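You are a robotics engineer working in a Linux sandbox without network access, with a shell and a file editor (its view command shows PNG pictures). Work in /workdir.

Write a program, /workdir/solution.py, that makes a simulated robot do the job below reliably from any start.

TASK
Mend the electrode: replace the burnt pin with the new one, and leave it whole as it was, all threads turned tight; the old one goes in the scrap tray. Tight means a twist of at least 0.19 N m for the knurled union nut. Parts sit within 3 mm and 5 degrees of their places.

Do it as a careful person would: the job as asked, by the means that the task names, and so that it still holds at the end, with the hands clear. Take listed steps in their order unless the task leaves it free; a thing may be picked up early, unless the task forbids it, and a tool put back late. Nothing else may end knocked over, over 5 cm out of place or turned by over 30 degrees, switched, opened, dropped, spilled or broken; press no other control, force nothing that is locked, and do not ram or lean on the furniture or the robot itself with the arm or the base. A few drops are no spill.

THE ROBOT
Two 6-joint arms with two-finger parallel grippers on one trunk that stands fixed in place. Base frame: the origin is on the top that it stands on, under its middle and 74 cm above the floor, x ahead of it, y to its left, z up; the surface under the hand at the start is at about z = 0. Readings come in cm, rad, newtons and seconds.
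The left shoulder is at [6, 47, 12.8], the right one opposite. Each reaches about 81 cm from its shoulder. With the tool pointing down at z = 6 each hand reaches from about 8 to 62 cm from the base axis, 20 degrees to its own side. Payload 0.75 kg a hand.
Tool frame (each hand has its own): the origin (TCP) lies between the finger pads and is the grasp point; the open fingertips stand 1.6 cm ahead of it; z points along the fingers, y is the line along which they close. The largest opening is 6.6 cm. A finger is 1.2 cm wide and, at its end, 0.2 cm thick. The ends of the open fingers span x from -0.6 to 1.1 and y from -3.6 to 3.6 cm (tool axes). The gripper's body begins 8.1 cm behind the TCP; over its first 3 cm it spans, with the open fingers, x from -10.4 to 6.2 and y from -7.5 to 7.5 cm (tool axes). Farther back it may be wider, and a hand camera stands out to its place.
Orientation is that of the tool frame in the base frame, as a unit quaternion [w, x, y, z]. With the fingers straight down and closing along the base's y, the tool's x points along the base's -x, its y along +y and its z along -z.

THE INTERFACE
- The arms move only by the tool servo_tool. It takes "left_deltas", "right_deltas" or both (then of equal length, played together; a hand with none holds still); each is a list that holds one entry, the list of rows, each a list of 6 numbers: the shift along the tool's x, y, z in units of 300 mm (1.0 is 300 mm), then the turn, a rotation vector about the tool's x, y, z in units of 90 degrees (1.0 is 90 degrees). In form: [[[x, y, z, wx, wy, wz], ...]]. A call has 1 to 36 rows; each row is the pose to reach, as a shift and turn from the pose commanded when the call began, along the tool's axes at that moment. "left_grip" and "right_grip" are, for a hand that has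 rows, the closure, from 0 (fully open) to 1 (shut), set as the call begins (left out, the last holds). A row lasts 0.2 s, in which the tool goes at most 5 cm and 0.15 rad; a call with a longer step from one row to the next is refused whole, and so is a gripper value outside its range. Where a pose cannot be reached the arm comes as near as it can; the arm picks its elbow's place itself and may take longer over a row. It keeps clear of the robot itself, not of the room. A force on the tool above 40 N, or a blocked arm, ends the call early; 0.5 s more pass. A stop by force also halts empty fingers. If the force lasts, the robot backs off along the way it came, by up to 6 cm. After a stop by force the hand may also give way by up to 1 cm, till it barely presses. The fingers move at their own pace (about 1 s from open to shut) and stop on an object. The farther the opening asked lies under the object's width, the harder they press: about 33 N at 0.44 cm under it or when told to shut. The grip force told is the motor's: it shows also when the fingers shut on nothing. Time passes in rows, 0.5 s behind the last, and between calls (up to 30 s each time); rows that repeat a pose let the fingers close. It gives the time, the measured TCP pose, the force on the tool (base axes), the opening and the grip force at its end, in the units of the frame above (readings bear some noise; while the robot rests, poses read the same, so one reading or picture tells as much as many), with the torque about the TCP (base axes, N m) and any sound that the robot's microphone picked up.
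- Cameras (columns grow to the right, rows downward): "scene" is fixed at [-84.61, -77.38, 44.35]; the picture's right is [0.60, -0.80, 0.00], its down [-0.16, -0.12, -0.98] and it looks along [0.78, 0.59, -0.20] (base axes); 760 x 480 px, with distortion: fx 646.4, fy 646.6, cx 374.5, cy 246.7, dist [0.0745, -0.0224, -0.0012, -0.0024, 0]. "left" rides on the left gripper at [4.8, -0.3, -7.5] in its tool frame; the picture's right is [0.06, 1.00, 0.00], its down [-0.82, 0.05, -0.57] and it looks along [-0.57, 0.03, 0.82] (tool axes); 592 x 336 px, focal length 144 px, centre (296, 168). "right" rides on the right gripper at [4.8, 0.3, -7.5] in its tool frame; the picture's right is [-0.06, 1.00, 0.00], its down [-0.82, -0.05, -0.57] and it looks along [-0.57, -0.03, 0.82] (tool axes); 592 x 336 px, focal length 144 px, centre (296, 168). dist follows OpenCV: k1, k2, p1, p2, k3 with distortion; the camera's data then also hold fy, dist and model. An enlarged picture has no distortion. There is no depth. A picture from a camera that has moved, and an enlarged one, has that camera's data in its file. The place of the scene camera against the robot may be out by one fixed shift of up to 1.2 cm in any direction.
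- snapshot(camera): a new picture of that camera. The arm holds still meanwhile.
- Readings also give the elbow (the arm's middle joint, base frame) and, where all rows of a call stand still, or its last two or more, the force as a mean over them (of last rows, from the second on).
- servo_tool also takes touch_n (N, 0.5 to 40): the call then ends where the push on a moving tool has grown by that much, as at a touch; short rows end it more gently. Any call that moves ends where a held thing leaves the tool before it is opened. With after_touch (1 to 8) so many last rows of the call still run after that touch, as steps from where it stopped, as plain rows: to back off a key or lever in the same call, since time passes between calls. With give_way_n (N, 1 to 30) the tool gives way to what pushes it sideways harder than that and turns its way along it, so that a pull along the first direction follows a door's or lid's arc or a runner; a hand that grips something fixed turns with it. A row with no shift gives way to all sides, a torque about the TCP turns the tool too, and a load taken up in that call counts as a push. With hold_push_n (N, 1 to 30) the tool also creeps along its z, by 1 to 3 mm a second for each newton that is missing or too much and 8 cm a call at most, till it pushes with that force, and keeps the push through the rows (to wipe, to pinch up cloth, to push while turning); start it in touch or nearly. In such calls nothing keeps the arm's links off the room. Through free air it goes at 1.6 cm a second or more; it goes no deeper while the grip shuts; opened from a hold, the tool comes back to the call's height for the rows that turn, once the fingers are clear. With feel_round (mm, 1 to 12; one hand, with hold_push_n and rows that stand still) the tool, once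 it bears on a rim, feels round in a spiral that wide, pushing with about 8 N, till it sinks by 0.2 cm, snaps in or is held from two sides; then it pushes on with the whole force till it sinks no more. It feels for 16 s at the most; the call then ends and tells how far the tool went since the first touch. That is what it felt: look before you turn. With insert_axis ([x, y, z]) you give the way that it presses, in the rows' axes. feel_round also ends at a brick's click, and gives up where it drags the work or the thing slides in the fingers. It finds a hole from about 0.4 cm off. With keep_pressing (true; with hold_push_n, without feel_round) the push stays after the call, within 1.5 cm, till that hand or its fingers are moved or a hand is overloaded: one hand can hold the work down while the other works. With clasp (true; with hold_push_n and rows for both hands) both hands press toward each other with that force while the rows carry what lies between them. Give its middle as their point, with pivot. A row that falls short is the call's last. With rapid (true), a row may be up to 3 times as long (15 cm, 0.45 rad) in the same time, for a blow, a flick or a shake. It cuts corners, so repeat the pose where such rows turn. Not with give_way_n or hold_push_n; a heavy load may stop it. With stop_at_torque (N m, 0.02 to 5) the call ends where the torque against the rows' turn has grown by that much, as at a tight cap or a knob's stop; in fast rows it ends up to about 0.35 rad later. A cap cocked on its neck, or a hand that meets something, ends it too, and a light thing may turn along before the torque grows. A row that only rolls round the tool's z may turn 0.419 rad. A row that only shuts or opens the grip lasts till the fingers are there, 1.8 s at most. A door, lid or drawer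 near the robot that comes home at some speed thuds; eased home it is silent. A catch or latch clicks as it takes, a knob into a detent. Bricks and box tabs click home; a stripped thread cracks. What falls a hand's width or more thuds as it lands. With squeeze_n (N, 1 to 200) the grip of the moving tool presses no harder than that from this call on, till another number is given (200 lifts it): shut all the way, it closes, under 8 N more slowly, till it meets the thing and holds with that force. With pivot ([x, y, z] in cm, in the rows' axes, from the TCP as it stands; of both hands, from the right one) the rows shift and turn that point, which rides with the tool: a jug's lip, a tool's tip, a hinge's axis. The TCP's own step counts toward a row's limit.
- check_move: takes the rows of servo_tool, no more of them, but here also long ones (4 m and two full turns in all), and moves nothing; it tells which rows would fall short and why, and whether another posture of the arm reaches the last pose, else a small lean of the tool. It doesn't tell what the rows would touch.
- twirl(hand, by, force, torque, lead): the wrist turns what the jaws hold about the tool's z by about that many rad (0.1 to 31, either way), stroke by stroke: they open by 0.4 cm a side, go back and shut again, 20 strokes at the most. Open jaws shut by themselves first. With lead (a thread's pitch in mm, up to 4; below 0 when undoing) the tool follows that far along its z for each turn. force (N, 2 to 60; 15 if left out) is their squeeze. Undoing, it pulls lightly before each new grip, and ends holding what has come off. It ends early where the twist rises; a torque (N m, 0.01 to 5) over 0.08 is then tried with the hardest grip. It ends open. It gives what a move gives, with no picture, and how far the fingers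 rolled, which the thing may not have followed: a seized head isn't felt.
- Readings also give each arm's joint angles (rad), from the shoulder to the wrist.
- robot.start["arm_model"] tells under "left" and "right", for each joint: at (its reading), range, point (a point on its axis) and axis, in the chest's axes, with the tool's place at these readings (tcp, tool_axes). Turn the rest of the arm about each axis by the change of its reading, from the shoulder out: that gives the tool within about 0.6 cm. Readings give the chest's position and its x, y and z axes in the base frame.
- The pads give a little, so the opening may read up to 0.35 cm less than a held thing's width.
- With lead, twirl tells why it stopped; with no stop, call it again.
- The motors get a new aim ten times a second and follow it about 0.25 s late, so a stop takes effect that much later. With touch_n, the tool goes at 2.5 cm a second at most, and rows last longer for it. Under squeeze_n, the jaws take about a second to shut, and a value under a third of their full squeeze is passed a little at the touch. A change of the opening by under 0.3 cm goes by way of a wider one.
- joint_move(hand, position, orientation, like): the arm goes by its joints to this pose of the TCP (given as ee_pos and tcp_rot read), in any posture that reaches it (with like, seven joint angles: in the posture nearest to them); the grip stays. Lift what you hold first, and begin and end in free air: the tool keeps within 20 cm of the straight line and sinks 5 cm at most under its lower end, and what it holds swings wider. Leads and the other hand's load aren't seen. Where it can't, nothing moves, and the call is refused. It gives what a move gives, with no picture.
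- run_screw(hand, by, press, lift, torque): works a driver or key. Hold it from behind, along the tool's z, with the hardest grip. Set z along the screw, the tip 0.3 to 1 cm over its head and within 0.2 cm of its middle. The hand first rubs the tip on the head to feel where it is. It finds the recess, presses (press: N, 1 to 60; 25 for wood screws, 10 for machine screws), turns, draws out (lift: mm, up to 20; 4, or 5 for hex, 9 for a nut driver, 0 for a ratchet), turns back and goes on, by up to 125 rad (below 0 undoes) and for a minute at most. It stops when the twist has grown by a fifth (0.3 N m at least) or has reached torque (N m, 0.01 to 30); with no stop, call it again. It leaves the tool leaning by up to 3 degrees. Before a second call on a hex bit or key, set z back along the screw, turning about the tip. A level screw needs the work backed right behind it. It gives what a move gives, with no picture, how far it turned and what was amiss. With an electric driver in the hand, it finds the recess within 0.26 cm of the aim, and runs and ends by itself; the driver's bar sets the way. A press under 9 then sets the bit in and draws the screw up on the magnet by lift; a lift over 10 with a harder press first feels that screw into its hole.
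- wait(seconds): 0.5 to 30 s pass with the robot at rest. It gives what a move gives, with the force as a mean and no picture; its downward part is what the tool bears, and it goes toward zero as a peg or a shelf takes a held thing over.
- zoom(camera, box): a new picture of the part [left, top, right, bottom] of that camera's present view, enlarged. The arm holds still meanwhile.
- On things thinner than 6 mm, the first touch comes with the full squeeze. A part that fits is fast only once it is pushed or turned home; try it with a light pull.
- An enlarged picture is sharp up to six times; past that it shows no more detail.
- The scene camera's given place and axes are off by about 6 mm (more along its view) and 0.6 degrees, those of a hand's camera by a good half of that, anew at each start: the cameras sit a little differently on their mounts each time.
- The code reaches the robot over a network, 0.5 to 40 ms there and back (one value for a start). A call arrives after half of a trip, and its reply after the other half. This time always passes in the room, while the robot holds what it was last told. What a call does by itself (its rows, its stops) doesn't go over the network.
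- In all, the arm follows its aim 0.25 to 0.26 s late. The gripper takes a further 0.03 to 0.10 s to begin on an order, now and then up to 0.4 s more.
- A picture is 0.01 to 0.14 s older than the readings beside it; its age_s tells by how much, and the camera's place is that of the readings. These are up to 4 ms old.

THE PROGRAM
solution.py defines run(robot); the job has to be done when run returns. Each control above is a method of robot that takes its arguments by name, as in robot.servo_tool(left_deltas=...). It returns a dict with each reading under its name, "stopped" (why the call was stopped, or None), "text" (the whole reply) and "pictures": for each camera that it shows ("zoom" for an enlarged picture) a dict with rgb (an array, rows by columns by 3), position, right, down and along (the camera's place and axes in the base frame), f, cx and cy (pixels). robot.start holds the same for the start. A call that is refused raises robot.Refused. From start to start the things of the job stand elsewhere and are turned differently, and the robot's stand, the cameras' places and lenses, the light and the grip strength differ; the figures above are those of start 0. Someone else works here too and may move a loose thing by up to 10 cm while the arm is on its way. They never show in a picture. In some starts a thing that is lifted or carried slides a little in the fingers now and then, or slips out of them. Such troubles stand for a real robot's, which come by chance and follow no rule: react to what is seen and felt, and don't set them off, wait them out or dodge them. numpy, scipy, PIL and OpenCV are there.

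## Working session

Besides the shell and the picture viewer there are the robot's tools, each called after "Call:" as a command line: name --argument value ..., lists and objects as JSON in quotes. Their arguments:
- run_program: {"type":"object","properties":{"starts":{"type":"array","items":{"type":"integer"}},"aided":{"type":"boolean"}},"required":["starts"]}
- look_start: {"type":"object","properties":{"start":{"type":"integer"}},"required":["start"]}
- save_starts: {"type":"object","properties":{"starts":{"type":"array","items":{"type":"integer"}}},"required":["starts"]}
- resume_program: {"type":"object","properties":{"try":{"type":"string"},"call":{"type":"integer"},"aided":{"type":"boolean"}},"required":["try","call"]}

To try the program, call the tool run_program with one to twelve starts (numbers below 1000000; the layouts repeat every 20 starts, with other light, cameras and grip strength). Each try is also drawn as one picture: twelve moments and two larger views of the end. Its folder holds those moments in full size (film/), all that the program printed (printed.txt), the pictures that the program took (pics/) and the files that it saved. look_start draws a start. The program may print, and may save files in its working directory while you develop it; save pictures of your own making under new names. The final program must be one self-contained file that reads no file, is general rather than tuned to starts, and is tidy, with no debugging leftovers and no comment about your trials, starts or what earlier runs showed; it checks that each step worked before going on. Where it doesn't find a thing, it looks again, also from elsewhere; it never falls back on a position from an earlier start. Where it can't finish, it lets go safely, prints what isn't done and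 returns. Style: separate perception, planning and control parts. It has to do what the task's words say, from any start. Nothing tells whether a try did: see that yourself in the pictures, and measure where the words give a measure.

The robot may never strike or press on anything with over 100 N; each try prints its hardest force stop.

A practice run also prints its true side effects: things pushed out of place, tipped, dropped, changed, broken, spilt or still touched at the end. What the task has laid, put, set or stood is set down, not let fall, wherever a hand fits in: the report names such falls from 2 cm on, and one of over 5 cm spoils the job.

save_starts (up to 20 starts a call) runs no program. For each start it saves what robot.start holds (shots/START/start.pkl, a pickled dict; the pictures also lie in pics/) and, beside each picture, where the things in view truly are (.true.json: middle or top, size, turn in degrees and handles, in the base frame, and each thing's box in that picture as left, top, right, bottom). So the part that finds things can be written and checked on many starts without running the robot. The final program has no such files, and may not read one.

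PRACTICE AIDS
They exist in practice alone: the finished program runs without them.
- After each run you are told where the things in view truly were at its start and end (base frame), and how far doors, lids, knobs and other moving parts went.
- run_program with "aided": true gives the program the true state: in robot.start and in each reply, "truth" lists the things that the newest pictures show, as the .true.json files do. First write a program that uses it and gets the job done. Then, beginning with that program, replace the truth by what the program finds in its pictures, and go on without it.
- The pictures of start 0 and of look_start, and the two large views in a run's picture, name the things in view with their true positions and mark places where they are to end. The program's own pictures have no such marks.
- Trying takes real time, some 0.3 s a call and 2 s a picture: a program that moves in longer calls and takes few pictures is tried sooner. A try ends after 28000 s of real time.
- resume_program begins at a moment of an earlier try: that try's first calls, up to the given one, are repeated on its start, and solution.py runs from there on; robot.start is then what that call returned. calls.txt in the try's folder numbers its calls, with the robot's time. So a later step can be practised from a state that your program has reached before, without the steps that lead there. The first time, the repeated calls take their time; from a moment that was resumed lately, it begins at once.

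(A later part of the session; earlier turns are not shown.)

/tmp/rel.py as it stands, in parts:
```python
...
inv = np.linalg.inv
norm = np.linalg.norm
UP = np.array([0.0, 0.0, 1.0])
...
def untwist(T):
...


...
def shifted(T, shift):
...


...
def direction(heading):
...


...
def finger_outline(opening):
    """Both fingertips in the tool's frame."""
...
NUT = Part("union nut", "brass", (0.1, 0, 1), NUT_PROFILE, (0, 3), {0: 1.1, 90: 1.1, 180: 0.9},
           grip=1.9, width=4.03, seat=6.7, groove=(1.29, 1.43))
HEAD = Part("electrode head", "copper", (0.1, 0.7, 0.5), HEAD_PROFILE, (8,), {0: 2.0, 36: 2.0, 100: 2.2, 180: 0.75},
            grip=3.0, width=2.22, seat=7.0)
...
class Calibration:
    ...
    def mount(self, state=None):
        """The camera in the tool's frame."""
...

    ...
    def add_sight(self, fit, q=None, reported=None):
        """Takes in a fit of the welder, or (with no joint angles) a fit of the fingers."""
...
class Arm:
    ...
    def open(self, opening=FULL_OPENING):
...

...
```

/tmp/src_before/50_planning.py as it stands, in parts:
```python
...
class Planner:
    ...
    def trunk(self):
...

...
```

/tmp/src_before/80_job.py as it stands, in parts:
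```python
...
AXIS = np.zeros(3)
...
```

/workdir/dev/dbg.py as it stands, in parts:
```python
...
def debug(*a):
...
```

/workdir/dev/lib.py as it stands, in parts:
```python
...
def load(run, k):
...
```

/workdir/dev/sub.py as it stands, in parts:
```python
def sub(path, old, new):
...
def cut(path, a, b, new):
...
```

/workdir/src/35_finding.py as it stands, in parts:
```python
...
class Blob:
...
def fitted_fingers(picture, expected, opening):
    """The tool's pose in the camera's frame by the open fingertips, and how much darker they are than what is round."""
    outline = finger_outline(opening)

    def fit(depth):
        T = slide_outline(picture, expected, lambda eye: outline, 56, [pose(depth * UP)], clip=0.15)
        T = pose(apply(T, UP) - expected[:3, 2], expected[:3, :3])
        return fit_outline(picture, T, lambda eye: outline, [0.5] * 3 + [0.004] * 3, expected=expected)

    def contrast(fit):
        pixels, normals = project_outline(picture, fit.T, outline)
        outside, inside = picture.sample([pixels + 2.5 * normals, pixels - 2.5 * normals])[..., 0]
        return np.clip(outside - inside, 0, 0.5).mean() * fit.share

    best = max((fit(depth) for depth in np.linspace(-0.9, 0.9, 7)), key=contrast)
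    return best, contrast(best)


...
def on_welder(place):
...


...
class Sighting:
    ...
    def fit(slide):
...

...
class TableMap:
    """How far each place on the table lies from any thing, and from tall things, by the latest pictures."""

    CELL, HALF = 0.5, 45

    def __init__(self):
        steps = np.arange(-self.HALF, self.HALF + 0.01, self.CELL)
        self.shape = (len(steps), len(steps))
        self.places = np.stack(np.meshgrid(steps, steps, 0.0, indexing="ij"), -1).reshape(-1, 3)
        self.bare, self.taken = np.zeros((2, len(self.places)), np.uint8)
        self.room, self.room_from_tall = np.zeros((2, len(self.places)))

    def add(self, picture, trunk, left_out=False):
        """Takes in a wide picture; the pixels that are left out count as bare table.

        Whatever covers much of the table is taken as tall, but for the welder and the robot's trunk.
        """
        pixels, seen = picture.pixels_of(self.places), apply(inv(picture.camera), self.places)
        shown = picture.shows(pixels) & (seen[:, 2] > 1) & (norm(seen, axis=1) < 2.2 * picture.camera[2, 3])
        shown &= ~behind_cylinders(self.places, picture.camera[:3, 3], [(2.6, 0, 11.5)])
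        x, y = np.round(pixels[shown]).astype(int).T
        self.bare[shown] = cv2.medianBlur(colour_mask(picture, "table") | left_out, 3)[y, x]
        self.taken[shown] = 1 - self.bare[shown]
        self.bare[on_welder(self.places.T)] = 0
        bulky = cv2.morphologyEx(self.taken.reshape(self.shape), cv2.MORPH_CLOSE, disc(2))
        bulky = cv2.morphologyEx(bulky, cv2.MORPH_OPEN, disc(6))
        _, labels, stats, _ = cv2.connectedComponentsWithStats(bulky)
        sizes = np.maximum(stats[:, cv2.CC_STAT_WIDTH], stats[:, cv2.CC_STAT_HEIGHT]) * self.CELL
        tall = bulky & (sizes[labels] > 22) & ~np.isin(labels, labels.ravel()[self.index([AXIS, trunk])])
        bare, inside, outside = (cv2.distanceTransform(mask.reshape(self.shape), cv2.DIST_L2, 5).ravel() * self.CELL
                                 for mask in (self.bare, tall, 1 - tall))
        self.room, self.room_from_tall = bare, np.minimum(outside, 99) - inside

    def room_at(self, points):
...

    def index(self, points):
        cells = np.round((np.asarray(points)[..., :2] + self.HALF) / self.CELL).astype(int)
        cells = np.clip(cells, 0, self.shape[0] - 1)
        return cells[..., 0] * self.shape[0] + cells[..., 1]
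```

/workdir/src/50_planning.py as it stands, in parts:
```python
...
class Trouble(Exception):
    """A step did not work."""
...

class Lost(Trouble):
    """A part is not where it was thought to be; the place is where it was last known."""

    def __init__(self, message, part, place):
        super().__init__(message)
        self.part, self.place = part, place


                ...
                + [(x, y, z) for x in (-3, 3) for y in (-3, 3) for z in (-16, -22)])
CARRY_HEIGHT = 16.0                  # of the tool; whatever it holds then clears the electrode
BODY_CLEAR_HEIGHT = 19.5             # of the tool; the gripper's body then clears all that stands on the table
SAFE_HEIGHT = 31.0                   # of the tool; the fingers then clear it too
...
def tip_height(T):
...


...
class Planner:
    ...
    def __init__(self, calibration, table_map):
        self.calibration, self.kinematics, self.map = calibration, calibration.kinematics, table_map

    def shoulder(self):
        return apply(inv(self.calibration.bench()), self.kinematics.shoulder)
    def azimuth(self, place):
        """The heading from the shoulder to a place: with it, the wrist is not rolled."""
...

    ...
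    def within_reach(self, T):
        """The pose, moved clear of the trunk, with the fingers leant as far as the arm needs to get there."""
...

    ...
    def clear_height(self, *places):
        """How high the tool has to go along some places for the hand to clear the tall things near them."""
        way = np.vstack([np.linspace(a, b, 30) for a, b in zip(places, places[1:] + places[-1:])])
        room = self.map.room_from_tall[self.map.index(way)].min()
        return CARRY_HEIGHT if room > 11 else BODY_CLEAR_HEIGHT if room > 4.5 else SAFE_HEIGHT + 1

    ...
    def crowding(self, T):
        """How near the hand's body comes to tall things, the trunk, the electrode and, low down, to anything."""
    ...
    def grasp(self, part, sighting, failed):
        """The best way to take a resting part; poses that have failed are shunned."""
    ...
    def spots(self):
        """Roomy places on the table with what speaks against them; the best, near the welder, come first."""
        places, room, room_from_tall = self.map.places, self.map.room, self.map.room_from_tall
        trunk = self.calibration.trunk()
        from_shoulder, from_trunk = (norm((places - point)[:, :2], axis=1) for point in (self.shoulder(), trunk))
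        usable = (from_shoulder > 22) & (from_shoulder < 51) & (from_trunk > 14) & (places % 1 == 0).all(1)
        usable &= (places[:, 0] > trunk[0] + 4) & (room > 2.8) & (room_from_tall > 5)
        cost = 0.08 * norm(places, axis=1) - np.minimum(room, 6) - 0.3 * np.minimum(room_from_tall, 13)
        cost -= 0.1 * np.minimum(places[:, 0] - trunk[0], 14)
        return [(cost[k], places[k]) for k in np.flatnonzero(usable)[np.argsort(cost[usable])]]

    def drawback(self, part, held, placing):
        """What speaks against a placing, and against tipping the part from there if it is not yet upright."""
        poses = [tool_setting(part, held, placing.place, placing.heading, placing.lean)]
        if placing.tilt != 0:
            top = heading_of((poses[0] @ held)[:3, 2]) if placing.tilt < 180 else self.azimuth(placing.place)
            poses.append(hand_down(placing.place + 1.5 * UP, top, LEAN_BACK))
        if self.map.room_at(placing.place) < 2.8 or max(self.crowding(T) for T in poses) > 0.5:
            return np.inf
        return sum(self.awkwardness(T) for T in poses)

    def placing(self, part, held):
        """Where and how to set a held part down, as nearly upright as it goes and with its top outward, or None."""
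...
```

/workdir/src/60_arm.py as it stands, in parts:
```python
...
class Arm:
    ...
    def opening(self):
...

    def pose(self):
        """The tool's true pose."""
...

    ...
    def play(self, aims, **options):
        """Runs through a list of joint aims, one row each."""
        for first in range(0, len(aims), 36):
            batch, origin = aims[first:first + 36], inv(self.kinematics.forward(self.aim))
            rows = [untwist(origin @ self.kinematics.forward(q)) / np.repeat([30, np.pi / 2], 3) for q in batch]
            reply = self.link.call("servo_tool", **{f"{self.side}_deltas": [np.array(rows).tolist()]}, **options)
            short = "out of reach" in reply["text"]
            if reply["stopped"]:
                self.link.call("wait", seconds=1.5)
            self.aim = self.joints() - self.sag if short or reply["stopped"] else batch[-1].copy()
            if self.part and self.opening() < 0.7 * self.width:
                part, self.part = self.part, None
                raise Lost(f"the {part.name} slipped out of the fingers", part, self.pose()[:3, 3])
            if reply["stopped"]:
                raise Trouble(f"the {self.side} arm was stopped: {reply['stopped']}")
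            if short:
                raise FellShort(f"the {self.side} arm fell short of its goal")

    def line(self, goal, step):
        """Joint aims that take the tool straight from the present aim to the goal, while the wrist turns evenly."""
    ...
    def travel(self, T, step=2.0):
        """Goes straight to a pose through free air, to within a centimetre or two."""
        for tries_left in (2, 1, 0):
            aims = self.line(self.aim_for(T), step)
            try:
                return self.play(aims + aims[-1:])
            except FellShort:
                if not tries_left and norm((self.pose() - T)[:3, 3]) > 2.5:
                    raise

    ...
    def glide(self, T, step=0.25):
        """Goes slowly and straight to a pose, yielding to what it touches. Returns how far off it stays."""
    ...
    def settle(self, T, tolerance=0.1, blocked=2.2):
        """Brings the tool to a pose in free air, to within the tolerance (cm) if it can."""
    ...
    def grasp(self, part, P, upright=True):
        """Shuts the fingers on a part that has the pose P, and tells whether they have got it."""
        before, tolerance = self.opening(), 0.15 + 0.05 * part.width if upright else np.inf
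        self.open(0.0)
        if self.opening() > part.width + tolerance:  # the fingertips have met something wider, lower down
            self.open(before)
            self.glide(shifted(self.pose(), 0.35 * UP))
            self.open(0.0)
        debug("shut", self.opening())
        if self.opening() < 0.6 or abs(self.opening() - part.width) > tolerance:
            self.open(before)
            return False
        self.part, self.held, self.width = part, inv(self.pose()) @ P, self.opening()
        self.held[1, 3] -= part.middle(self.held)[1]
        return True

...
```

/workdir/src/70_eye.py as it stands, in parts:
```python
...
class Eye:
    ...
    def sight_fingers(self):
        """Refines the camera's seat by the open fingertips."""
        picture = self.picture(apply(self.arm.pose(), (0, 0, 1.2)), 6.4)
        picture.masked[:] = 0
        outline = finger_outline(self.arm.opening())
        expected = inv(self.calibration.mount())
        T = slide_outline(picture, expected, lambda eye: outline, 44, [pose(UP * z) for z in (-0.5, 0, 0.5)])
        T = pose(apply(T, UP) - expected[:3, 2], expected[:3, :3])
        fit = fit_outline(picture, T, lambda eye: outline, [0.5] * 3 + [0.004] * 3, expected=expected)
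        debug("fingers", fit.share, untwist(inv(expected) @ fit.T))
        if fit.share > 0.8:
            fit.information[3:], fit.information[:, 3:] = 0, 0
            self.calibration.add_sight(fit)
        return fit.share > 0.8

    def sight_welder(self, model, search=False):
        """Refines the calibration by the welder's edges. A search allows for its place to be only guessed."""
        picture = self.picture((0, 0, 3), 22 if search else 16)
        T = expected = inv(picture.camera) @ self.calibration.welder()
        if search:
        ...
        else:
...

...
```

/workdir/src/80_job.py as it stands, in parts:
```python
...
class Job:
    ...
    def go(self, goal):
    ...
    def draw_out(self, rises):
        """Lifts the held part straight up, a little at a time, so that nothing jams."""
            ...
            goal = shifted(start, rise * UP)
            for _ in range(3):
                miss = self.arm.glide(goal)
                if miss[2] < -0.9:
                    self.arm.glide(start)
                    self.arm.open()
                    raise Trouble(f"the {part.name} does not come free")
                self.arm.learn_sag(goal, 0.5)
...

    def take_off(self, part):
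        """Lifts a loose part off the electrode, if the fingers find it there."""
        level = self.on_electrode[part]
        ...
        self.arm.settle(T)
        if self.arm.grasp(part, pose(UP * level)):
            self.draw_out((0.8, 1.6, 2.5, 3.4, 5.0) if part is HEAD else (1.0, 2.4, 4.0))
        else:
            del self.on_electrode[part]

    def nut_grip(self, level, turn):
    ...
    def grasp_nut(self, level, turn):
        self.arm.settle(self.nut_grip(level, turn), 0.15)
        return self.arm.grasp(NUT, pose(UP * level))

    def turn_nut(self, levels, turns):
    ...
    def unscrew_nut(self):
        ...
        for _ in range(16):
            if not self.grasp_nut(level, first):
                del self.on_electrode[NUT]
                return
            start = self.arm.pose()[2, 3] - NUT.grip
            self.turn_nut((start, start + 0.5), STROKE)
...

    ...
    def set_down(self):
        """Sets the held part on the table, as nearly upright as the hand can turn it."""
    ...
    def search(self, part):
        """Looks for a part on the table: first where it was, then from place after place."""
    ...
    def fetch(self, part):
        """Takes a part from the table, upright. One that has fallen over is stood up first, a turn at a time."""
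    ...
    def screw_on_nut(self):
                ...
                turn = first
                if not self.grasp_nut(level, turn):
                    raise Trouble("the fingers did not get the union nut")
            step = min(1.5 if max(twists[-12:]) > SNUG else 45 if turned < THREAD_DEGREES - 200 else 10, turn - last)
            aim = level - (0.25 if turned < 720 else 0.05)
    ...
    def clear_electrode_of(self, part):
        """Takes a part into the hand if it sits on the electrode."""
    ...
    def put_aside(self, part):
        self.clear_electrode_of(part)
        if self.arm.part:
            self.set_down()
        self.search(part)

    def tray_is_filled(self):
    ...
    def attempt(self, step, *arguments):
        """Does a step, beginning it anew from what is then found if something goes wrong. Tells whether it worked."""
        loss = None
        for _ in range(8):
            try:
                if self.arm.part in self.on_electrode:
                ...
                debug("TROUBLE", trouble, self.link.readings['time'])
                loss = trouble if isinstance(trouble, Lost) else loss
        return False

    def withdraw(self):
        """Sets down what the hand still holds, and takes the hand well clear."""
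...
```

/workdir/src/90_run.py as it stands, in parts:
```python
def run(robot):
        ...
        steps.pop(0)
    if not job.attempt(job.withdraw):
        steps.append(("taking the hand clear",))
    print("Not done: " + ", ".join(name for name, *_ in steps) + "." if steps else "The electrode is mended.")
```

View /tmp/m1.png

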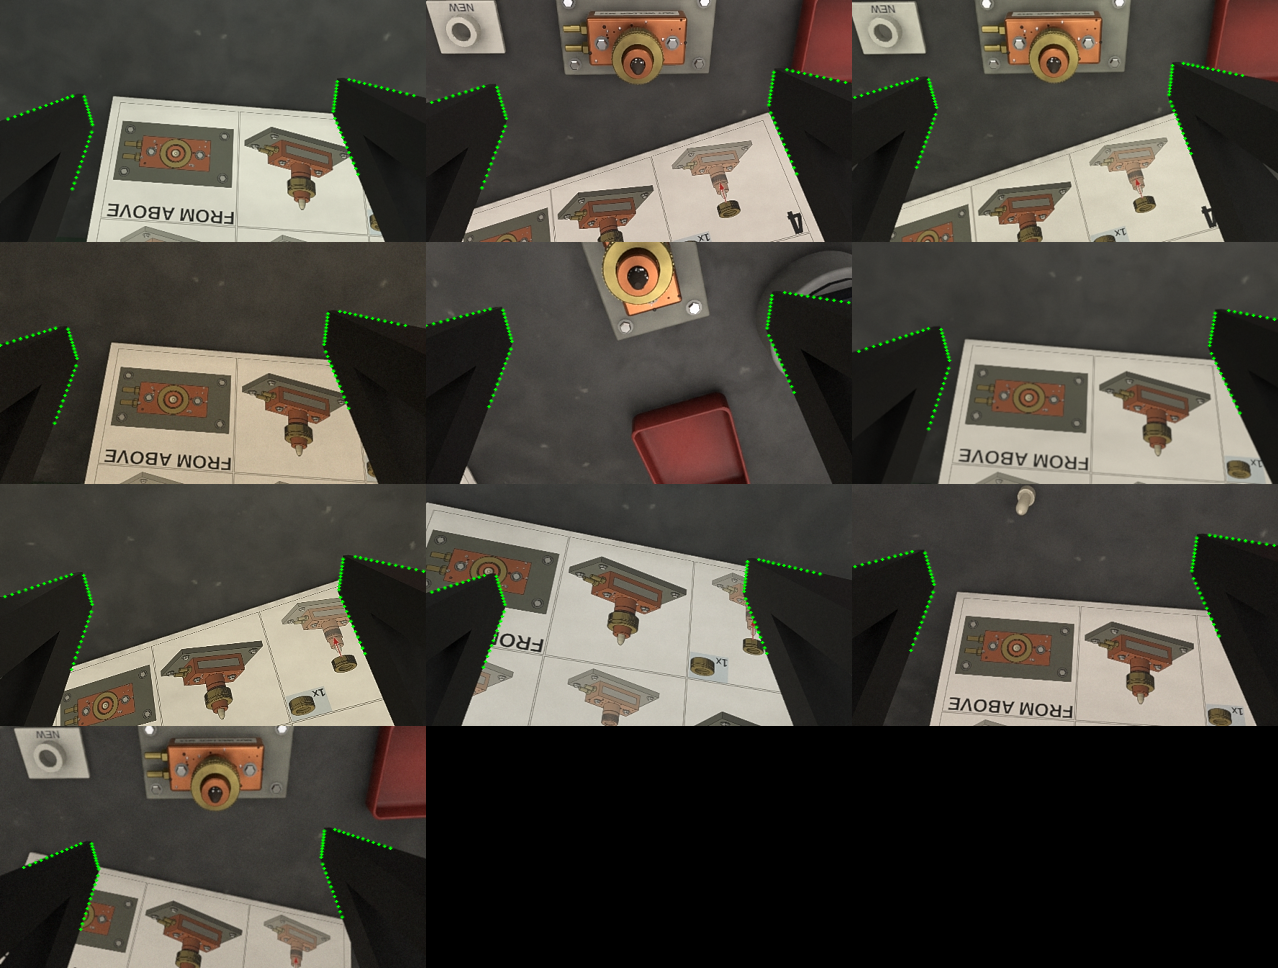

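```bash
cd /workdir; python3 - <<'E'
import cv2, numpy as np, json, glob
ims=[]
for n in ('392_right','394_right','411_right','416_right','421_right','483_right'):
    d=json.load(open('/workdir/runs/029_start205/pics/%s.json'%n)); print(n,{k:d[k] for k in d if k in('position','along','right')})
    ims.append(cv2.imread('/workdir/runs/029_start205/pics/%s.png'%n))
cv2.imwrite('/tmp/m1.png',np.vstack([np.hstack(ims[:2]),np.hstack(ims[2:4]),np.hstack(ims[4:])]))
E
python3 - <<'E'
import json
for s in range(20):
    t=json.load(open('/workdir/shots/%d/pics/000_scene.true.json'%s))['things']
    print(s,[(x['name'][:5],x['centre'][:2],x.get('yaw')) for x in t if x['name'] in('leaflet','new pin','electrode head')])
E
```

```text
392_right {'position': [8.34, -9.52, 31.51], 'right': [-0.9909, 0.106, 0.0827], 'along': [-0.0069, 0.5742, -0.8187]}
394_right {'position': [9.38, -34.07, 31.6], 'right': [0.1166, 0.992, 0.0466], 'along': [0.5169, -0.0205, -0.8557]}
411_right {'position': [43.44, -44.3, 26.23], 'right': [-0.0159, 0.9963, 0.0841], 'along': [0.5523, 0.0788, -0.83]}
416_right {'position': [42.46, -46.08, 24.0], 'right': [0.0326, 0.996, 0.0835], 'along': [0.5622, 0.0508, -0.8254]}
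421_right {'position': [42.46, -45.99, 23.91], 'right': [0.0285, 0.9959, 0.0857], 'along': [0.5651, 0.0547, -0.8232]}
483_right {'position': [42.42, -45.87, 23.86], 'right': [0.0315, 0.9959, 0.0854], 'along': [0.5659, 0.0527, -0.8228]}
0 [('new p', [18.1, -18.8], -79.0), ('elect', [8.0, -10.0], -90.0), ('leafl', [33.1, -1.5], -91.0)]
1 [('new p', [22.1, -18.8], 74.0), ('elect', [13.0, -5.0], -90.0), ('leafl', [45.1, 1.0], -92.0)]
2 [('new p', [22.8, -8.3], 165.0), ('elect', [13.0, -10.0], -90.0), ('leafl', [40.8, -8.4], -91.0)]
3 [('new p', [8.2, -33.5], -41.0), ('elect', [8.0, -10.0], -90.0)]
4 [('elect', [13.0, -10.0], -90.0), ('leafl', [44.4, -7.1], -69.0)]
5 [('new p', [1.6, -22.3], -176.0), ('elect', [8.0, -10.0], -90.0), ('leafl', [38.1, -13.9], -107.0)]
6 [('new p', [21.6, -22.5], -117.0), ('elect', [13.0, -10.0], -90.0), ('leafl', [40.9, -10.6], -84.0)]
7 [('new p', [17.3, -19.6], 48.0), ('elect', [13.0, 0.0], -90.0), ('leafl', [38.2, -2.5], -71.0)]
8 [('new p', [11.5, -4.1], 36.0), ('elect', [23.0, -10.0], -90.0), ('leafl', [48.9, -14.7], -105.0)]
9 [('new p', [7.5, -16.7], -116.0), ('elect', [23.0, -10.0], -90.0), ('leafl', [56.0, -1.8], -91.0)]
10 [('new p', [24.4, -2.3], -67.0), ('elect', [18.0, -10.0], -90.0), ('leafl', [44.2, -3.2], -105.0)]
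11 [('new p', [17.1, -23.5], -100.0), ('elect', [13.0, 0.0], -90.0), ('leafl', [38.1, 12.8], -95.0)]
12 [('new p', [8.0, -26.1], 164.0), ('elect', [23.0, 0.0], -90.0), ('leafl', [47.7, -12.4], -82.0)]
13 [('new p', [0.5, -21.2], 60.0), ('elect', [13.0, -10.0], -90.0), ('leafl', [44.1, -16.2], -80.0)]
14 [('new p', [6.1, 8.6], 3.0), ('elect', [13.0, 0.0], -90.0)]
15 [('new p', [22.8, -15.7], -69.0), ('elect', [13.0, -10.0], -90.0), ('leafl', [45.8, -6.7], -100.0)]
16 [('new p', [16.7, -21.4], -110.0), ('elect', [23.0, 0.0], -90.0), ('leafl', [46.8, 2.0], -98.0)]
17 [('new p', [21.6, -35.2], -66.0), ('elect', [23.0, -10.0], -90.0), ('leafl', [48.4, -11.4], -69.0)]
18 [('new p', [19.6, -0.1], -140.0), ('elect', [13.0, -10.0], -90.0), ('leafl', [44.3, -14.1], -92.0)]
19 [('new p', [12.6, -20.3], -71.0), ('elect', [28.0, -5.0], -90.0), ('leafl', [52.3, -14.3], -85.0)]
```

View /tmp/m1.png

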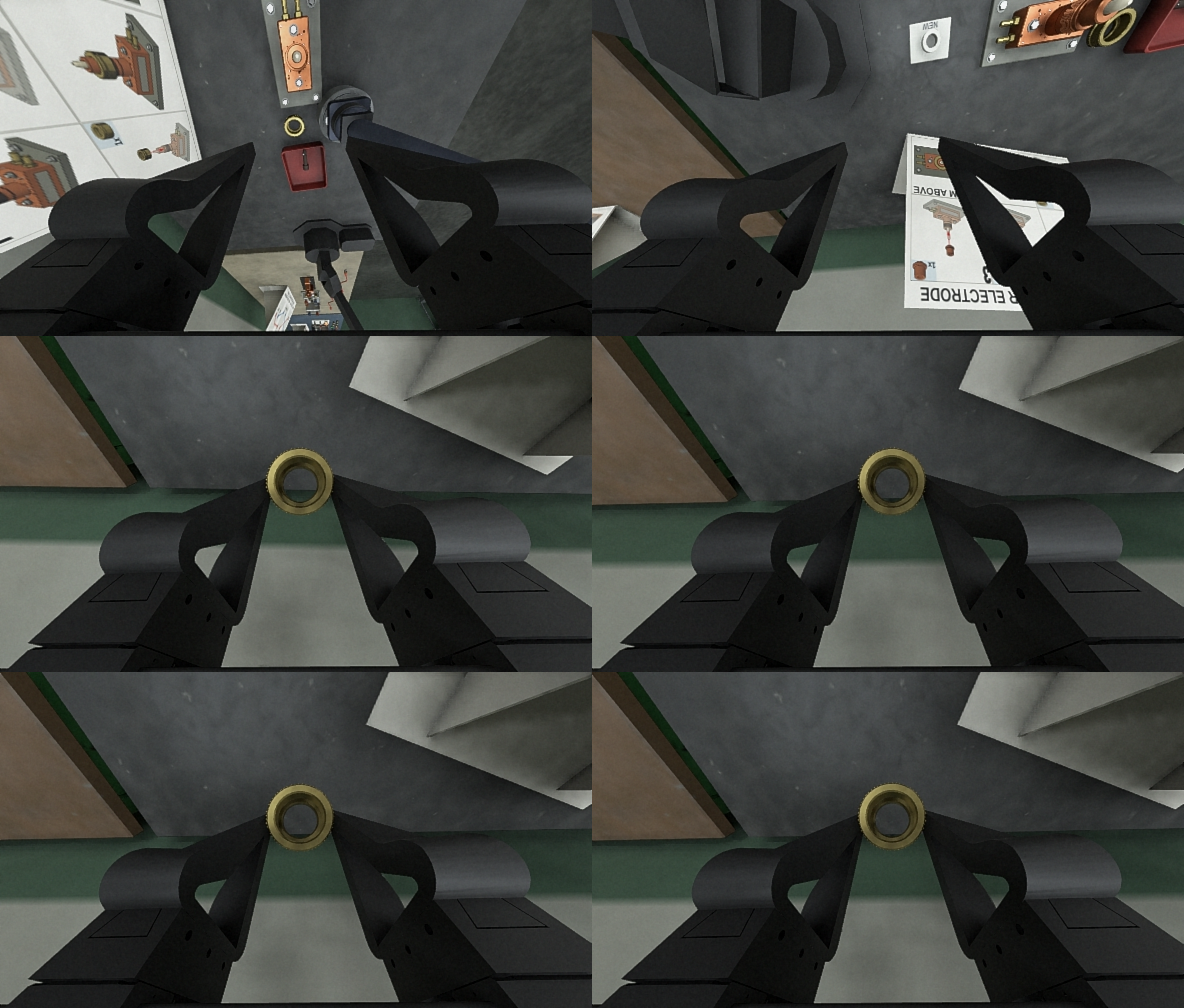

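```bash
cd /workdir; cat dev/sub.py; cat dev/y2.py; cat dev/build.sh; cat dev/res.py; cat dev/v3.py; cat dev/log.sh
```

```text
def sub(path, old, new):
    path='/workdir/src/'+path if not path.startswith('/') else path
    s=open(path).read(); assert s.count(old)==1,(path,old,s.count(old)); open(path,'w').write(s.replace(old,new))
def cut(path, a, b, new):
    path='/workdir/src/'+path if not path.startswith('/') else path
    s=open(path).read(); assert s.count(a)==1,(path,a,s.count(a)); i=s.index(a); j=s.index(b,i+1) if b else len(s); open(path,'w').write(s[:i]+new+s[j:])
def run(robot):
    job = Job(robot); arm, eye, plan = job.arm, job.eye, job.plan
    rng = np.random.default_rng(int(abs(robot.start['right_joint angles'][1]) * 1e6) + int(robot.start['pictures']['scene']['rgb'].sum()))
    for s in (job.park_idle_arm, job.find_welder, job.calibrate): s()
    names = {NUT: 'knurled union nut', HEAD: 'electrode head', BURNT_PIN: 'burnt pin', NEW_PIN: 'new pin'}
    def stand(part):
        job.clear_electrode_of(part)
        if arm.part: job.set_down()
        job.fetch(part); job.set_down(); job.search(part)
    for part in (NUT, HEAD, BURNT_PIN, NEW_PIN):
        try:
            job.clear_electrode_of(part)
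            if not arm.part: job.fetch(part)
            for _ in range(50):
                place = rng.uniform(7, 14) * direction(rng.uniform(-180, 60))
                if eye.map.room_at(place) > 3 and eye.map.room_from_tall[eye.map.index(place)] > 6 and norm((place - plan.calibration.trunk())[:2]) > 14: break
            job.go(plan.within_reach(tool_over(place + rng.uniform(10, 14) * UP, plan.azimuth(place) + rng.uniform(-60, 60), rng.uniform(5, 35))))
            arm.open()
            drop = Lost("let go", part, arm.pose()[:3, 3])
        except Lost as t:
            debug('TROUBLE', t); drop = t
        except Trouble as t:
            debug('TROUBLE', t); print('setup', t); break
        job.link.call('wait', seconds=2)
        job.look_after(drop)
        checkpoint(job.link, job, 'dropped ' + part.name)
        t0 = job.link.readings['time']; a = truth(job.link, names[part])
        ok = job.attempt(job.scrap_burnt_pin) if part is BURNT_PIN else job.attempt(stand, part)
        b = truth(job.link, names[part])
        debug('RESULT', part.name, ok, round(job.link.readings['time'] - t0), b and (b['centre'], b['tilt'])); print('RESULT', part.name, ok, round(job.link.readings['time'] - t0), b and b['tilt'])
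        if arm.part or part in job.on_electrode: break
    job.attempt(job.withdraw)
#!/bin/bash
cd /workdir; cat src/*.py dev/dbg.py "$@" > solution.py; python3 -m py_compile solution.py
import sys,glob,re
for d in sorted(glob.glob('/workdir/runs/%s_*'%sys.argv[1]), key=lambda s:int(s.split('start')[1])):
    print(d.split('/')[-1], '|', open(d+'/printed.txt').read().replace('Trouble: ','').replace('\n',' ')[-400:])
import os,glob,sys
os.chdir('/tmp')
exec(open('/workdir/solution.py').read())
ims=[]
for f in sys.argv[1:]:
    job=restore(object(),f)
    m=job.eye.map
    r=m.room_from_tall.reshape(m.shape)
    im=np.dstack([m.bare.reshape(m.shape)*90, m.taken.reshape(m.shape)*120+(r<=0)*130, ((r<11)&(r>4.5))*150]).astype(np.uint8)
    ims.append(cv2.resize(im[::-1,::-1],None,fx=2,fy=2,interpolation=0))
    print(f, m.room_from_tall[m.index(AXIS)])
cv2.imwrite('/tmp/m1.png',np.vstack([np.hstack(ims[:3]),np.hstack(ims[3:6])]))
#!/bin/bash
# log.sh run [from-pattern] [n]
sed -n "/${2:-CHECKPOINT}/,\$p" /workdir/runs/$1/out.txt | grep -E '^(sight|grasp|placing|TROUBLE|RESULT|CHECK|touch|shut|follow|   \[|held|seated|contents|tray)' | sed 's/np.float64//g; s/array//g; s/np.int64//g; s/electrode //; s/union //' | cut -c1-170 | head -${3:-60}
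```

```bash
cd /workdir; python3 - <<'E'
exec(open('dev/sub.py').read())
# finger sight
sub('35_finding.py','''    """The tool's pose in the camera's frame by the open fingertips, and how much darker they are than what is round."""''',
'''    """The fit of the tool's frame to the open fingertips, which are darker than all round them, or None."""''')
sub('35_finding.py','''    return best, contrast(best)
''','''    debug("fingers", best.share, untwist(inv(expected) @ best.T), contrast(best))
    return best if best.share > 0.88 and contrast(best) > 0.33 else None
''')
cut('70_eye.py','''        outline = finger_outline(self.arm.opening())
''','    def sight_welder','''        fit = fitted_fingers(picture, inv(self.calibration.mount()), self.arm.opening())
        if fit:
            fit.information[3:], fit.information[:, 3:] = 0, 0
            self.calibration.add_sight(fit)

''')
# map border, wall
sub('35_finding.py','CELL, HALF = 0.5, 45','CELL, HALF = 0.5, 55')
sub('35_finding.py','''        Whatever covers much of the table is taken as tall, but for the welder and the robot's trunk.
''','''        Whatever covers much of the table is taken as tall, but for the welder and the robot's trunk.
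        So is all that lies beyond the map's rim.
''')
sub('35_finding.py','''        self.bare[on_welder(self.places.T)] = 0
''','''        rim = np.abs(self.places).max(1) == self.HALF
        self.bare[on_welder(self.places.T) | rim] = 0
''')
sub('35_finding.py','''        bare, inside, outside =''','''        tall |= rim.reshape(self.shape)
        bare, inside, outside =''')
sub('35_finding.py','''    def index(self, points):''','''    def is_open(self, points):
        """Whether places have been seen, and with nothing tall on them."""
        cells = self.index(points)
        return (self.bare | self.taken)[cells].all() and self.room_from_tall[cells].min() > 0

    def index(self, points):''')
# planning
sub('50_planning.py','''class Lost(Trouble):''','''class Stopped(Trouble):
    """The arm has met something, with its hand at the place."""

    def __init__(self, message, place):
        super().__init__(message)
        self.place = place


class Lost(Trouble):''')
sub('50_planning.py','''CARRY_HEIGHT = 16.0 ''','''BODY_REACH = 11.0                    # how far the gripper's body stands out ahead of the fingers
CARRY_HEIGHT = 16.0 ''')
sub('50_planning.py','''CARRY_HEIGHT if room > 11 else''','''CARRY_HEIGHT if room > BODY_REACH else''')
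sub('50_planning.py','''calibration, calibration.kinematics, table_map
''','''calibration, calibration.kinematics, table_map
        self.stops = []  # places where the hand has met something
''')
sub('50_planning.py','''        cost = 0.08 * norm(places''','''        for stop in self.stops:
            usable &= norm((places - stop)[:, :2], axis=1) > 8
        cost = 0.08 * norm(places''')
sub('50_planning.py','''        if self.map.room_at(placing.place) < 2.8 or max(self.crowding(T) for T in poses) > 0.5:
            return np.inf
''','''        ahead = [placing.place + BODY_REACH * direction(way) for way in (placing.heading, self.azimuth(placing.place))]
        if self.map.room_at(placing.place) < 2.8 or not self.map.is_open(ahead) or max(map(self.crowding, poses)) > 0.5:
            return np.inf
''')
# arm
sub('60_arm.py','''                raise Trouble(f"the {self.side} arm was stopped: {reply['stopped']}")
''','''                raise Stopped(f"the {self.side} arm met something and stopped", self.pose()[:3, 3])
''')
sub('60_arm.py','''        """Goes straight to a pose through free air, to within a centimetre or two."""
''','''        """Goes straight to a pose through free air, to within a centimetre or two. Backs away from what it meets."""
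        start = self.aim
''')
sub('60_arm.py','''            except FellShort:
''','''            except Stopped:
                self.play(self.line(start, step))
                raise
            except FellShort:
''')
sub('60_arm.py','''        if self.opening() > part.width + tolerance:  # the fingertips have met something wider, lower down
            self.open(before)
            self.glide(shifted(self.pose(), 0.35 * UP))
            self.open(0.0)
''','''        for _ in range(3):
            if self.opening() > part.width + tolerance:  # the fingertips have met something wider, lower down
                self.open(before)
                self.settle(shifted(self.pose(), 0.35 * UP))
                self.open(0.0)
''')
# job
sub('80_job.py','''        """Lifts a loose part off the electrode, if the fingers find it there."""''','''        """Lifts a loose part off the electrode."""''')
sub('80_job.py','''        if self.arm.grasp(part, pose(UP * level)):
            self.draw_out((0.8, 1.6, 2.5, 3.4, 5.0) if part is HEAD else (1.0, 2.4, 4.0))
        else:
            del self.on_electrode[part]
''','''        self.grasp_seated(part, level)
        self.draw_out((0.8, 1.6, 2.5, 3.4, 5.0) if part is HEAD else (1.0, 2.4, 4.0))
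''')
sub('80_job.py','''    def take_off(self, part):''','''    def grasp_seated(self, part, level):
        if not self.arm.grasp(part, pose(UP * level)):
            raise Lost(f"the fingers did not get the {part.name}", part, AXIS)

    def take_off(self, part):''')
sub('80_job.py','''        return self.arm.grasp(NUT, pose(UP * level))
''','''        self.grasp_seated(NUT, level)
''')
sub('80_job.py','''            if not self.grasp_nut(level, first):
                del self.on_electrode[NUT]
                return
''','''            self.grasp_nut(level, first)
''')
sub('80_job.py','''                if not self.grasp_nut(level, turn):
                    raise Trouble("the fingers did not get the union nut")
''','''                self.grasp_nut(level, turn)
''')
sub('80_job.py','''        for _ in range(8):
            try:''','''        for _ in range(10):
            try:''')
sub('80_job.py','''                loss = trouble if isinstance(trouble, Lost) else loss
''','''                if isinstance(trouble, Lost):
                    loss = trouble
                elif isinstance(trouble, Stopped):
                    self.plan.stops.append(trouble.place)
''')
cut('80_job.py','    def withdraw(self):',None,'''    def empty_hand(self):
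        if self.arm.part:
            self.set_down()

    def let_down(self):
        """Lowers what the hand holds straight down till it rests on something, and lets go of it."""
        T = self.arm.pose()
        while self.arm.part and tip_height(T) > -1 and self.arm.glide(T, 0.5)[2] < 0.8:
            T = shifted(T, -UP)
        self.arm.open()

    def withdraw(self):
        self.go(self.plan.within_reach(pose(np.r_[self.arm.pose()[:2, 3], SAFE_HEIGHT], self.arm.pose()[:3, :3])))
''')
sub('80_job.py','''        self.clear_electrode_of(part)
        if self.arm.part:
            self.set_down()
        self.search(part)
''','''        self.clear_electrode_of(part)
        self.empty_hand()
        self.search(part)
''')
sub('80_job.py','''        self.clear_electrode_of(part)
        if self.arm.part:
            self.set_down()
        self.fetch(part)
''','''        self.clear_electrode_of(part)
        self.empty_hand()
        self.fetch(part)
''')
sub('90_run.py','''    if not job.attempt(job.withdraw):
''','''    if not job.attempt(job.empty_hand):
        job.attempt(job.let_down)
    if not job.attempt(job.withdraw):
''')
E
dev/build.sh
```

```text
(no output)
```

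```bash
cd /workdir; dev/build.sh dev/y2.py
```

```text
(no output)
```

Call:
run_program --starts '[205,208,220,223,227,233]' --aided true

```text
start 205: the program ran to its end; ended at 868 s after 444 calls; force stops 0; side effects: none; picture: runs/031_start205/film.png
truly, at the start (base frame, cm): new pin middle [1.6, -22.3, 2.9], turned -176.0 degrees; electrode head middle [8.0, -10.0, 8.4], turned -90.0 degrees; knurled union nut middle [8.0, -10.0, 7.7], turned -90.0 degrees; burnt pin middle [8.0, -10.0, 8.4], turned -90.0 degrees; leaflet middle [38.1, -13.9, 13.3], turned -107.0 degrees; pin stand middle [7.5, -26.5, 1.0], turned -90.0 degrees
truly, at the end (base frame, cm): new pin middle [16.1, -22.9, 2.9], turned -35.0 degrees; electrode head middle [18.8, -8.7, 1.4], turned -25.0 degrees; knurled union nut middle [18.7, -0.6, 1.0], turned -22.0 degrees; burnt pin middle [8.6, 10.4, 1.1], turned 179.0 degrees; pin stand middle [7.5, -26.5, 1.0], turned -90.0 degrees; leaflet middle [38.1, -13.9, 13.3], turned -107.0 degrees
RESULT union nut True 44 0
Trouble: the electrode head is no longer where it was.
RESULT electrode head True 164 0
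RESULT burnt pin True 54 95
Trouble: the fingers did not get the new pin.
Trouble: the fingers did not get the new pin.
RESULT new pin True 211 0

start 208: the program ran to its end; ended at 1001 s after 510 calls; force stops 0; side effects: none; picture: runs/031_start208/film.png
truly, at the start (base frame, cm): new pin middle [11.5, -4.1, 2.9], turned 36.0 degrees; electrode head middle [23.0, -10.0, 8.4], turned -90.0 degrees; knurled union nut middle [23.0, -10.0, 7.7], turned -90.0 degrees; burnt pin middle [23.0, -10.0, 8.4], turned -90.0 degrees; scrap tray top [23.5, 12.5, 0.4], turned -87.0 degrees; leaflet middle [48.9, -14.7, 13.3], turned -105.0 degrees; scrap tray middle [23.5, 12.5, 1.5], turned -87.0 degrees; pin stand middle [22.5, -26.5, 1.0], turned -90.0 degrees
truly, at the end (base frame, cm): new pin middle [14.0, 2.0, 2.9], turned 70.0 degrees; electrode head middle [13.2, -20.3, 1.4], turned -51.0 degrees; knurled union nut middle [12.2, -11.0, 1.0], turned -78.0 degrees; burnt pin middle [23.4, 12.0, 1.1], turned 7.0 degrees; scrap tray top [23.5, 12.5, 0.4], turned -87.0 degrees; scrap tray middle [23.5, 12.5, 1.5], turned -87.0 degrees; pin stand middle [22.5, -26.5, 1.0], turned -90.0 degrees; leaflet middle [48.9, -14.7, 13.3], turned -105.0 degrees
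RESULT union nut True 58 0
Trouble: the right arm fell short of its goal.
RESULT electrode head True 225 0
RESULT burnt pin True 59 95
Trouble: the right arm fell short of its goal.
RESULT new pin True 254 0

start 220: the program ran to its end; ended at 1138 s after 566 calls; force stops 0; side effects: none; picture: runs/031_start220/film.png
truly, at the start (base frame, cm): new pin middle [18.1, -18.8, 2.9], turned -79.0 degrees; electrode head middle [8.0, -10.0, 8.4], turned -90.0 degrees; knurled union nut middle [8.0, -10.0, 7.7], turned -90.0 degrees; burnt pin middle [8.0, -10.0, 8.4], turned -90.0 degrees; scrap tray top [8.5, 12.5, 0.4], turned -87.0 degrees; pin stand middle [7.5, -26.5, 1.0], turned -90.0 degrees
truly, at the end (base frame, cm): new pin middle [30.5, -36.0, 2.9], turned -158.0 degrees; electrode head middle [22.6, -33.0, 1.4], turned 166.0 degrees; knurled union nut middle [15.6, -28.0, 1.0], turned -163.0 degrees; burnt pin middle [9.4, 11.8, 1.1], turned 9.0 degrees; scrap tray top [8.5, 12.5, 0.4], turned -87.0 degrees; pin stand middle [7.5, -26.5, 1.0], turned -90.0 degrees; leaflet middle [33.1, -1.5, 13.3], turned -91.0 degrees
Trouble: the union nut slipped out of the fingers.
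RESULT union nut True 284 0
Trouble: there is no room on the table.
Trouble: the electrode head slipped out of the fingers.
RESULT electrode head True 345 0
RESULT burnt pin True 70 95
RESULT new pin True 50 0

start 223: the program ran to its end; ended at 937 s after 495 calls; force stops 0; side effects: none; picture: runs/031_start223/film.png
truly, at the start (base frame, cm): new pin middle [8.2, -33.5, 2.9], turned -41.0 degrees; electrode head middle [8.0, -10.0, 8.4], turned -90.0 degrees; knurled union nut middle [8.0, -10.0, 7.7], turned -90.0 degrees; burnt pin middle [8.0, -10.0, 8.4], turned -90.0 degrees; scrap tray top [8.5, 12.5, 0.4], turned -87.0 degrees; pin stand middle [7.5, -26.5, 1.0], turned -90.0 degrees
truly, at the end (base frame, cm): new pin middle [16.0, -25.1, 2.9], turned -82.0 degrees; electrode head middle [19.1, -17.8, 1.4], turned -96.0 degrees; knurled union nut middle [18.9, -9.8, 1.0], turned -153.0 degrees; burnt pin middle [8.6, 11.7, 1.1], turned 175.0 degrees; scrap tray top [8.5, 12.5, 0.4], turned -87.0 degrees; pin stand middle [7.5, -26.5, 1.0], turned -90.0 degrees; leaflet middle [42.8, 0.2, 13.3], turned -91.0 degrees
RESULT union nut True 146 0
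RESULT electrode head True 202 0
RESULT burnt pin True 52 95
RESULT new pin True 104 0

start 227: the program ran to its end; ended at 900 s after 445 calls; force stops 0; side effects: none; picture: runs/031_start227/film.png
truly, at the start (base frame, cm): new pin middle [17.3, -19.6, 2.9], turned 48.0 degrees; electrode head middle [13.0, 0.0, 8.4], turned -90.0 degrees; knurled union nut middle [13.0, 0.0, 7.7], turned -90.0 degrees; burnt pin middle [13.0, 0.0, 8.4], turned -90.0 degrees; scrap tray top [13.5, 22.5, 0.4], turned -87.0 degrees; leaflet middle [37.9, -1.8, 13.3], turned -71.0 degrees; scrap tray middle [13.5, 22.5, 1.5], turned -87.0 degrees
truly, at the end (base frame, cm): new pin middle [21.7, -22.0, 2.9], turned 4.0 degrees; electrode head middle [14.5, -26.2, 1.4], turned -56.0 degrees; knurled union nut middle [20.6, -14.1, 1.0], turned -152.0 degrees; burnt pin middle [13.3, 21.5, 1.1], turned 16.0 degrees; scrap tray top [13.5, 22.5, 0.4], turned -87.0 degrees; pin stand middle [12.5, -16.5, 1.0], turned -90.0 degrees; leaflet middle [37.9, -1.8, 13.3], turned -71.0 degrees; scrap tray middle [13.5, 22.5, 1.5], turned -87.0 degrees
RESULT union nut True 70 0
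RESULT electrode head True 190 0
RESULT burnt pin True 68 95
RESULT new pin True 165 0

start 233: the program ran to its end; ended at 1132 s after 578 calls; force stops 0; side effects: none; picture: runs/031_start233/film.png
truly, at the start (base frame, cm): new pin middle [0.5, -21.2, 2.9], turned 60.0 degrees; electrode head middle [13.0, -10.0, 8.4], turned -90.0 degrees; knurled union nut middle [13.0, -10.0, 7.7], turned -90.0 degrees; burnt pin middle [13.0, -10.0, 8.4], turned -90.0 degrees; scrap tray top [13.5, 12.5, 0.4], turned -87.0 degrees; leaflet middle [44.1, -16.2, 13.3], turned -80.0 degrees; pin stand middle [12.5, -26.5, 1.0], turned -90.0 degrees
truly, at the end (base frame, cm): new pin middle [24.0, -8.7, 2.9], turned 9.0 degrees; electrode head middle [23.1, -19.9, 1.4], turned 144.0 degrees; knurled union nut middle [21.5, -28.8, 1.0], turned -85.0 degrees; burnt pin middle [14.3, 11.5, 1.1], turned 164.0 degrees; scrap tray top [13.5, 12.5, 0.4], turned -87.0 degrees; leaflet middle [44.1, -16.2, 13.3], turned -80.0 degrees; pin stand middle [12.5, -26.5, 1.0], turned -90.0 degrees; scrap tray middle [13.5, 12.5, 1.5], turned -87.0 degrees
Trouble: the union nut slipped out of the fingers.
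Trouble: the union nut slipped out of the fingers.
RESULT union nut True 300 0
RESULT electrode head True 191 0
RESULT burnt pin True 60 95
RESULT new pin True 188 0
```

```bash
cd /workdir; grep -h "^fingers" runs/031_*/out.txt; for r in 208; do grep -n -B8 -A3 "TROUBLE" runs/031_start$r/out.txt | cut -c1-260 | head -50; done
```

```text
fingers 1.0 [-0.14  0.33  0.24 -0.   -0.   -0.  ] 0.496
fingers 1.0 [-0.85 -0.21  0.29 -0.   -0.   -0.  ] 0.498
fingers 1.0 [-0.05 -0.43 -0.16  0.   -0.    0.  ] 0.489
fingers 1.0 [-0.08  0.11  0.03  0.   -0.   -0.  ] 0.458
fingers 1.0 [-0.15 -0.33  0.17  0.   -0.    0.  ] 0.493
fingers 1.0 [-0.11  0.41 -0.04  0.    0.   -0.  ] 0.493
164-  sag [-0.68 13.17  3.64  0.46 -2.78  1.97]
165-  pic 38 call 193
166-follow electrode head [-19.39 -11.2    1.37] 0.952 0.992
167-glide [-19.26  -8.18   2.7 ] miss [-0.02 -0.02  0.06] [-0.17  0.1   0.12]
168-  sag [-0.48 13.34  2.88  0.7  -0.67  0.93]
169-  pic 39 call 195
170-follow electrode head [-19.37 -11.22   1.39] 0.988 0.985
171-   [196 servo_tool] None | right hand out of reach, approached as far as the arm can: row 3 (row 3: the arm would meet the robot's body; short by 0.6 cm and 0.017 rad)
172:TROUBLE the right arm fell short of its goal 438.8
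173-  pic 40 call 199
174-  pic 41 call 201
175-   rests [(0, 0.59), (36, 0.65), (36, 0.61), (100, 0.89), (100, 0.53), (180, 0.56)]
--
384-  sag [-0.06 31.53  1.31  3.05 -0.92  6.81]
385-  pic 98 call 415
386-follow new pin [-16.73 -12.49   0.91] 0.989 0.948
387-glide [-18.31  -9.2    2.7 ] miss [-0.04  0.02  0.06] [0.08 0.06 0.07]
388-  sag [ 0.37 30.61  1.07  3.29 -0.54  6.36]
389-  pic 99 call 417
390-follow new pin [-16.72 -12.5    0.89] 0.978 0.942
391-   [418 servo_tool] None | right hand out of reach, approached as far as the arm can: row 3 (row 3: the arm would meet the robot's body; short by 0.4 cm and 0.017 rad)
392:TROUBLE the right arm fell short of its goal 842.8
393-  pic 100 call 421
394-  pic 101 call 423
395-   rests [(0, 0.16), (95, 0.94), (95, 0.36)]
```

```bash
cd /workdir; dev/log.sh 031_start205 "dropped new pin" 40; echo; dev/log.sh 031_start220 "dropped electrode head" 45
```

```text
CHECKPOINT 323 dropped new pin
shut 0.0
TROUBLE the fingers did not get the new pin 669.2
seated new pin [ 0.03 -0.01  5.22] 0.431
shut 0.0
TROUBLE the fingers did not get the new pin 689.4
seated new pin [ 0.01 -0.02  5.18] 0.389
sight new pin (([10.99, -6.16,  0.98]), 95, (0.96))
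grasp 5.276 [ 8.06 -6.1   1.89] turn 108.938 lean 12.0 open 6.6
placing 95 12 0.0 inf None
placing 95 12 0.0 inf None
placing 95 12 0.0 -4.7 [ 26. -36.   0.]
follow new pin [11.01 -6.14  0.96] 0.933 0.788
follow new pin [10.97 -6.18  0.96] 0.935 0.805
touch 0.2
shut 0.88
placing 95 12 -0.066 -4.7 [ 26. -36.   0.]
held new pin 0.884 1.0 [0.   0.   0.95]
sight new pin (([ 22.97, -36.15,   0.92]), 95, (0.94))
grasp 2.798 [ 26.62 -36.07   1.55] turn 0.013 lean -35.0 open 6.6
placing 0 53 0 -7.457 [ 28. -39.   0.]
follow new pin [ 22.97 -36.24   0.87] 0.978 0.863
follow new pin [ 22.97 -36.2    0.86] 0.967 0.863
touch 0.136
shut 0.88
placing 0 53 0 -7.457 [ 28. -39.   0.]
held new pin 1.0 1.0 [0.  0.  0.5]
sight new pin (([ 27.69, -38.86,   0.03]), 0, (0.9))
grasp 0.214 [ 27.9  -38.91   4.43] turn 0.076 lean 0.0 open 6.6
follow new pin [ 27.7  -38.9    0.05] 0.929 0.95
follow new pin [ 27.74 -38.94   0.04] 0.904 0.933
shut 0.88
placing 0 0 0 -8.696 [  8. -13.   0.]
held new pin 0.902 0.868 [0.   0.   0.35]
sight new pin (([  7.83, -13.05,   0.02]), 0, (0.84))
RESULT new pin True 211 ([16.1, -22.9, 2.9], 0)

CHECKPOINT 262 dropped head
sight head (([13.02, 14.72,  2.7 ]), 180, (0.95))
grasp 6.075 [12.71 14.73  2.96] turn -75.309 lean 36.0 open 6.6
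placing 100 -35 155.0 inf None
placing 100 -35 155.0 inf None
placing 100 -35 155.0 inf None
placing 100 -35 155.0 inf None
placing 100 -35 155.0 inf None
placing 100 -35 155.0 inf None
placing 100 -35 155.0 inf None
placing 100 -35 155.0 inf None
TROUBLE there is no room on the table 645.0
sight head (([13.02, 14.73,  2.7 ]), 180, (0.94))
grasp 6.112 [12.38 14.74  2.8 ] turn 104.345 lean -18.0 open 6.6
placing 100 53 -0.172 -7.476 [ 29. -38.   0.]
follow head [13.03 14.8   2.68] 0.98 0.914
follow head [13.03 14.75  2.69] 1.0 0.91
shut 2.79
placing 100 53 0.051 -7.476 [ 29. -38.   0.]
placing 100 53 0.051 -7.33 [ 29. -40.   0.]
placing 100 53 0.051 -7.284 [ 28. -22.   0.]
placing 100 53 0.051 -4.376 [ 32. -45.   0.]
held head 0.939 0.939 [0.   0.   0.35]
sight head (([ 30.63, -45.45,   1.49]), 100, (0.9))
grasp 4.306 [ 33.11 -45.91   2.1 ] turn 2.857 lean 0.0 open 6.6
placing 100 0 -0.0 -8.925 [ 16. -25.   0.]
follow head [ 30.63 -45.39   1.53] 0.869 0.997
follow head [ 30.59 -45.4    1.61] 0.848 0.996
touch 0.197
shut 2.31
placing 100 0 -0.201 -8.925 [ 16. -25.   0.]
placing 100 0 -0.201 -8.748 [ 17. -27.   0.]
placing 100 0 -0.201 -8.575 [ 22. -26.   0.]
placing 100 0 -0.201 -7.865 [ 20. -38.   0.]
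held head 0.798 0.924 [0.   0.   0.65]
sight head (([ 18.61, -37.58,   1.53]), 100, (0.89))
grasp 2.897 [ 21.62 -37.83   1.77] turn -3.71 lean -35.0 open 6.6
placing 0 53 0 -7.898 [ 28. -32.   0.]
follow head [ 18.48 -37.59   1.4 ] 1.0 0.979
follow head [ 18.48 -37.59   1.41] 1.0 0.974
touch 0.161
shut 2.31
placing 0 53 0 -7.898 [ 28. -32.   0.]
   [382 servo_tool] stopped in row 9 (right hand): the held thing left the tool; the commanded pose is now the measured one | stopped in row 9 (right hand): the held thin
TROUBLE the head slipped out of the fingers 809.8
```

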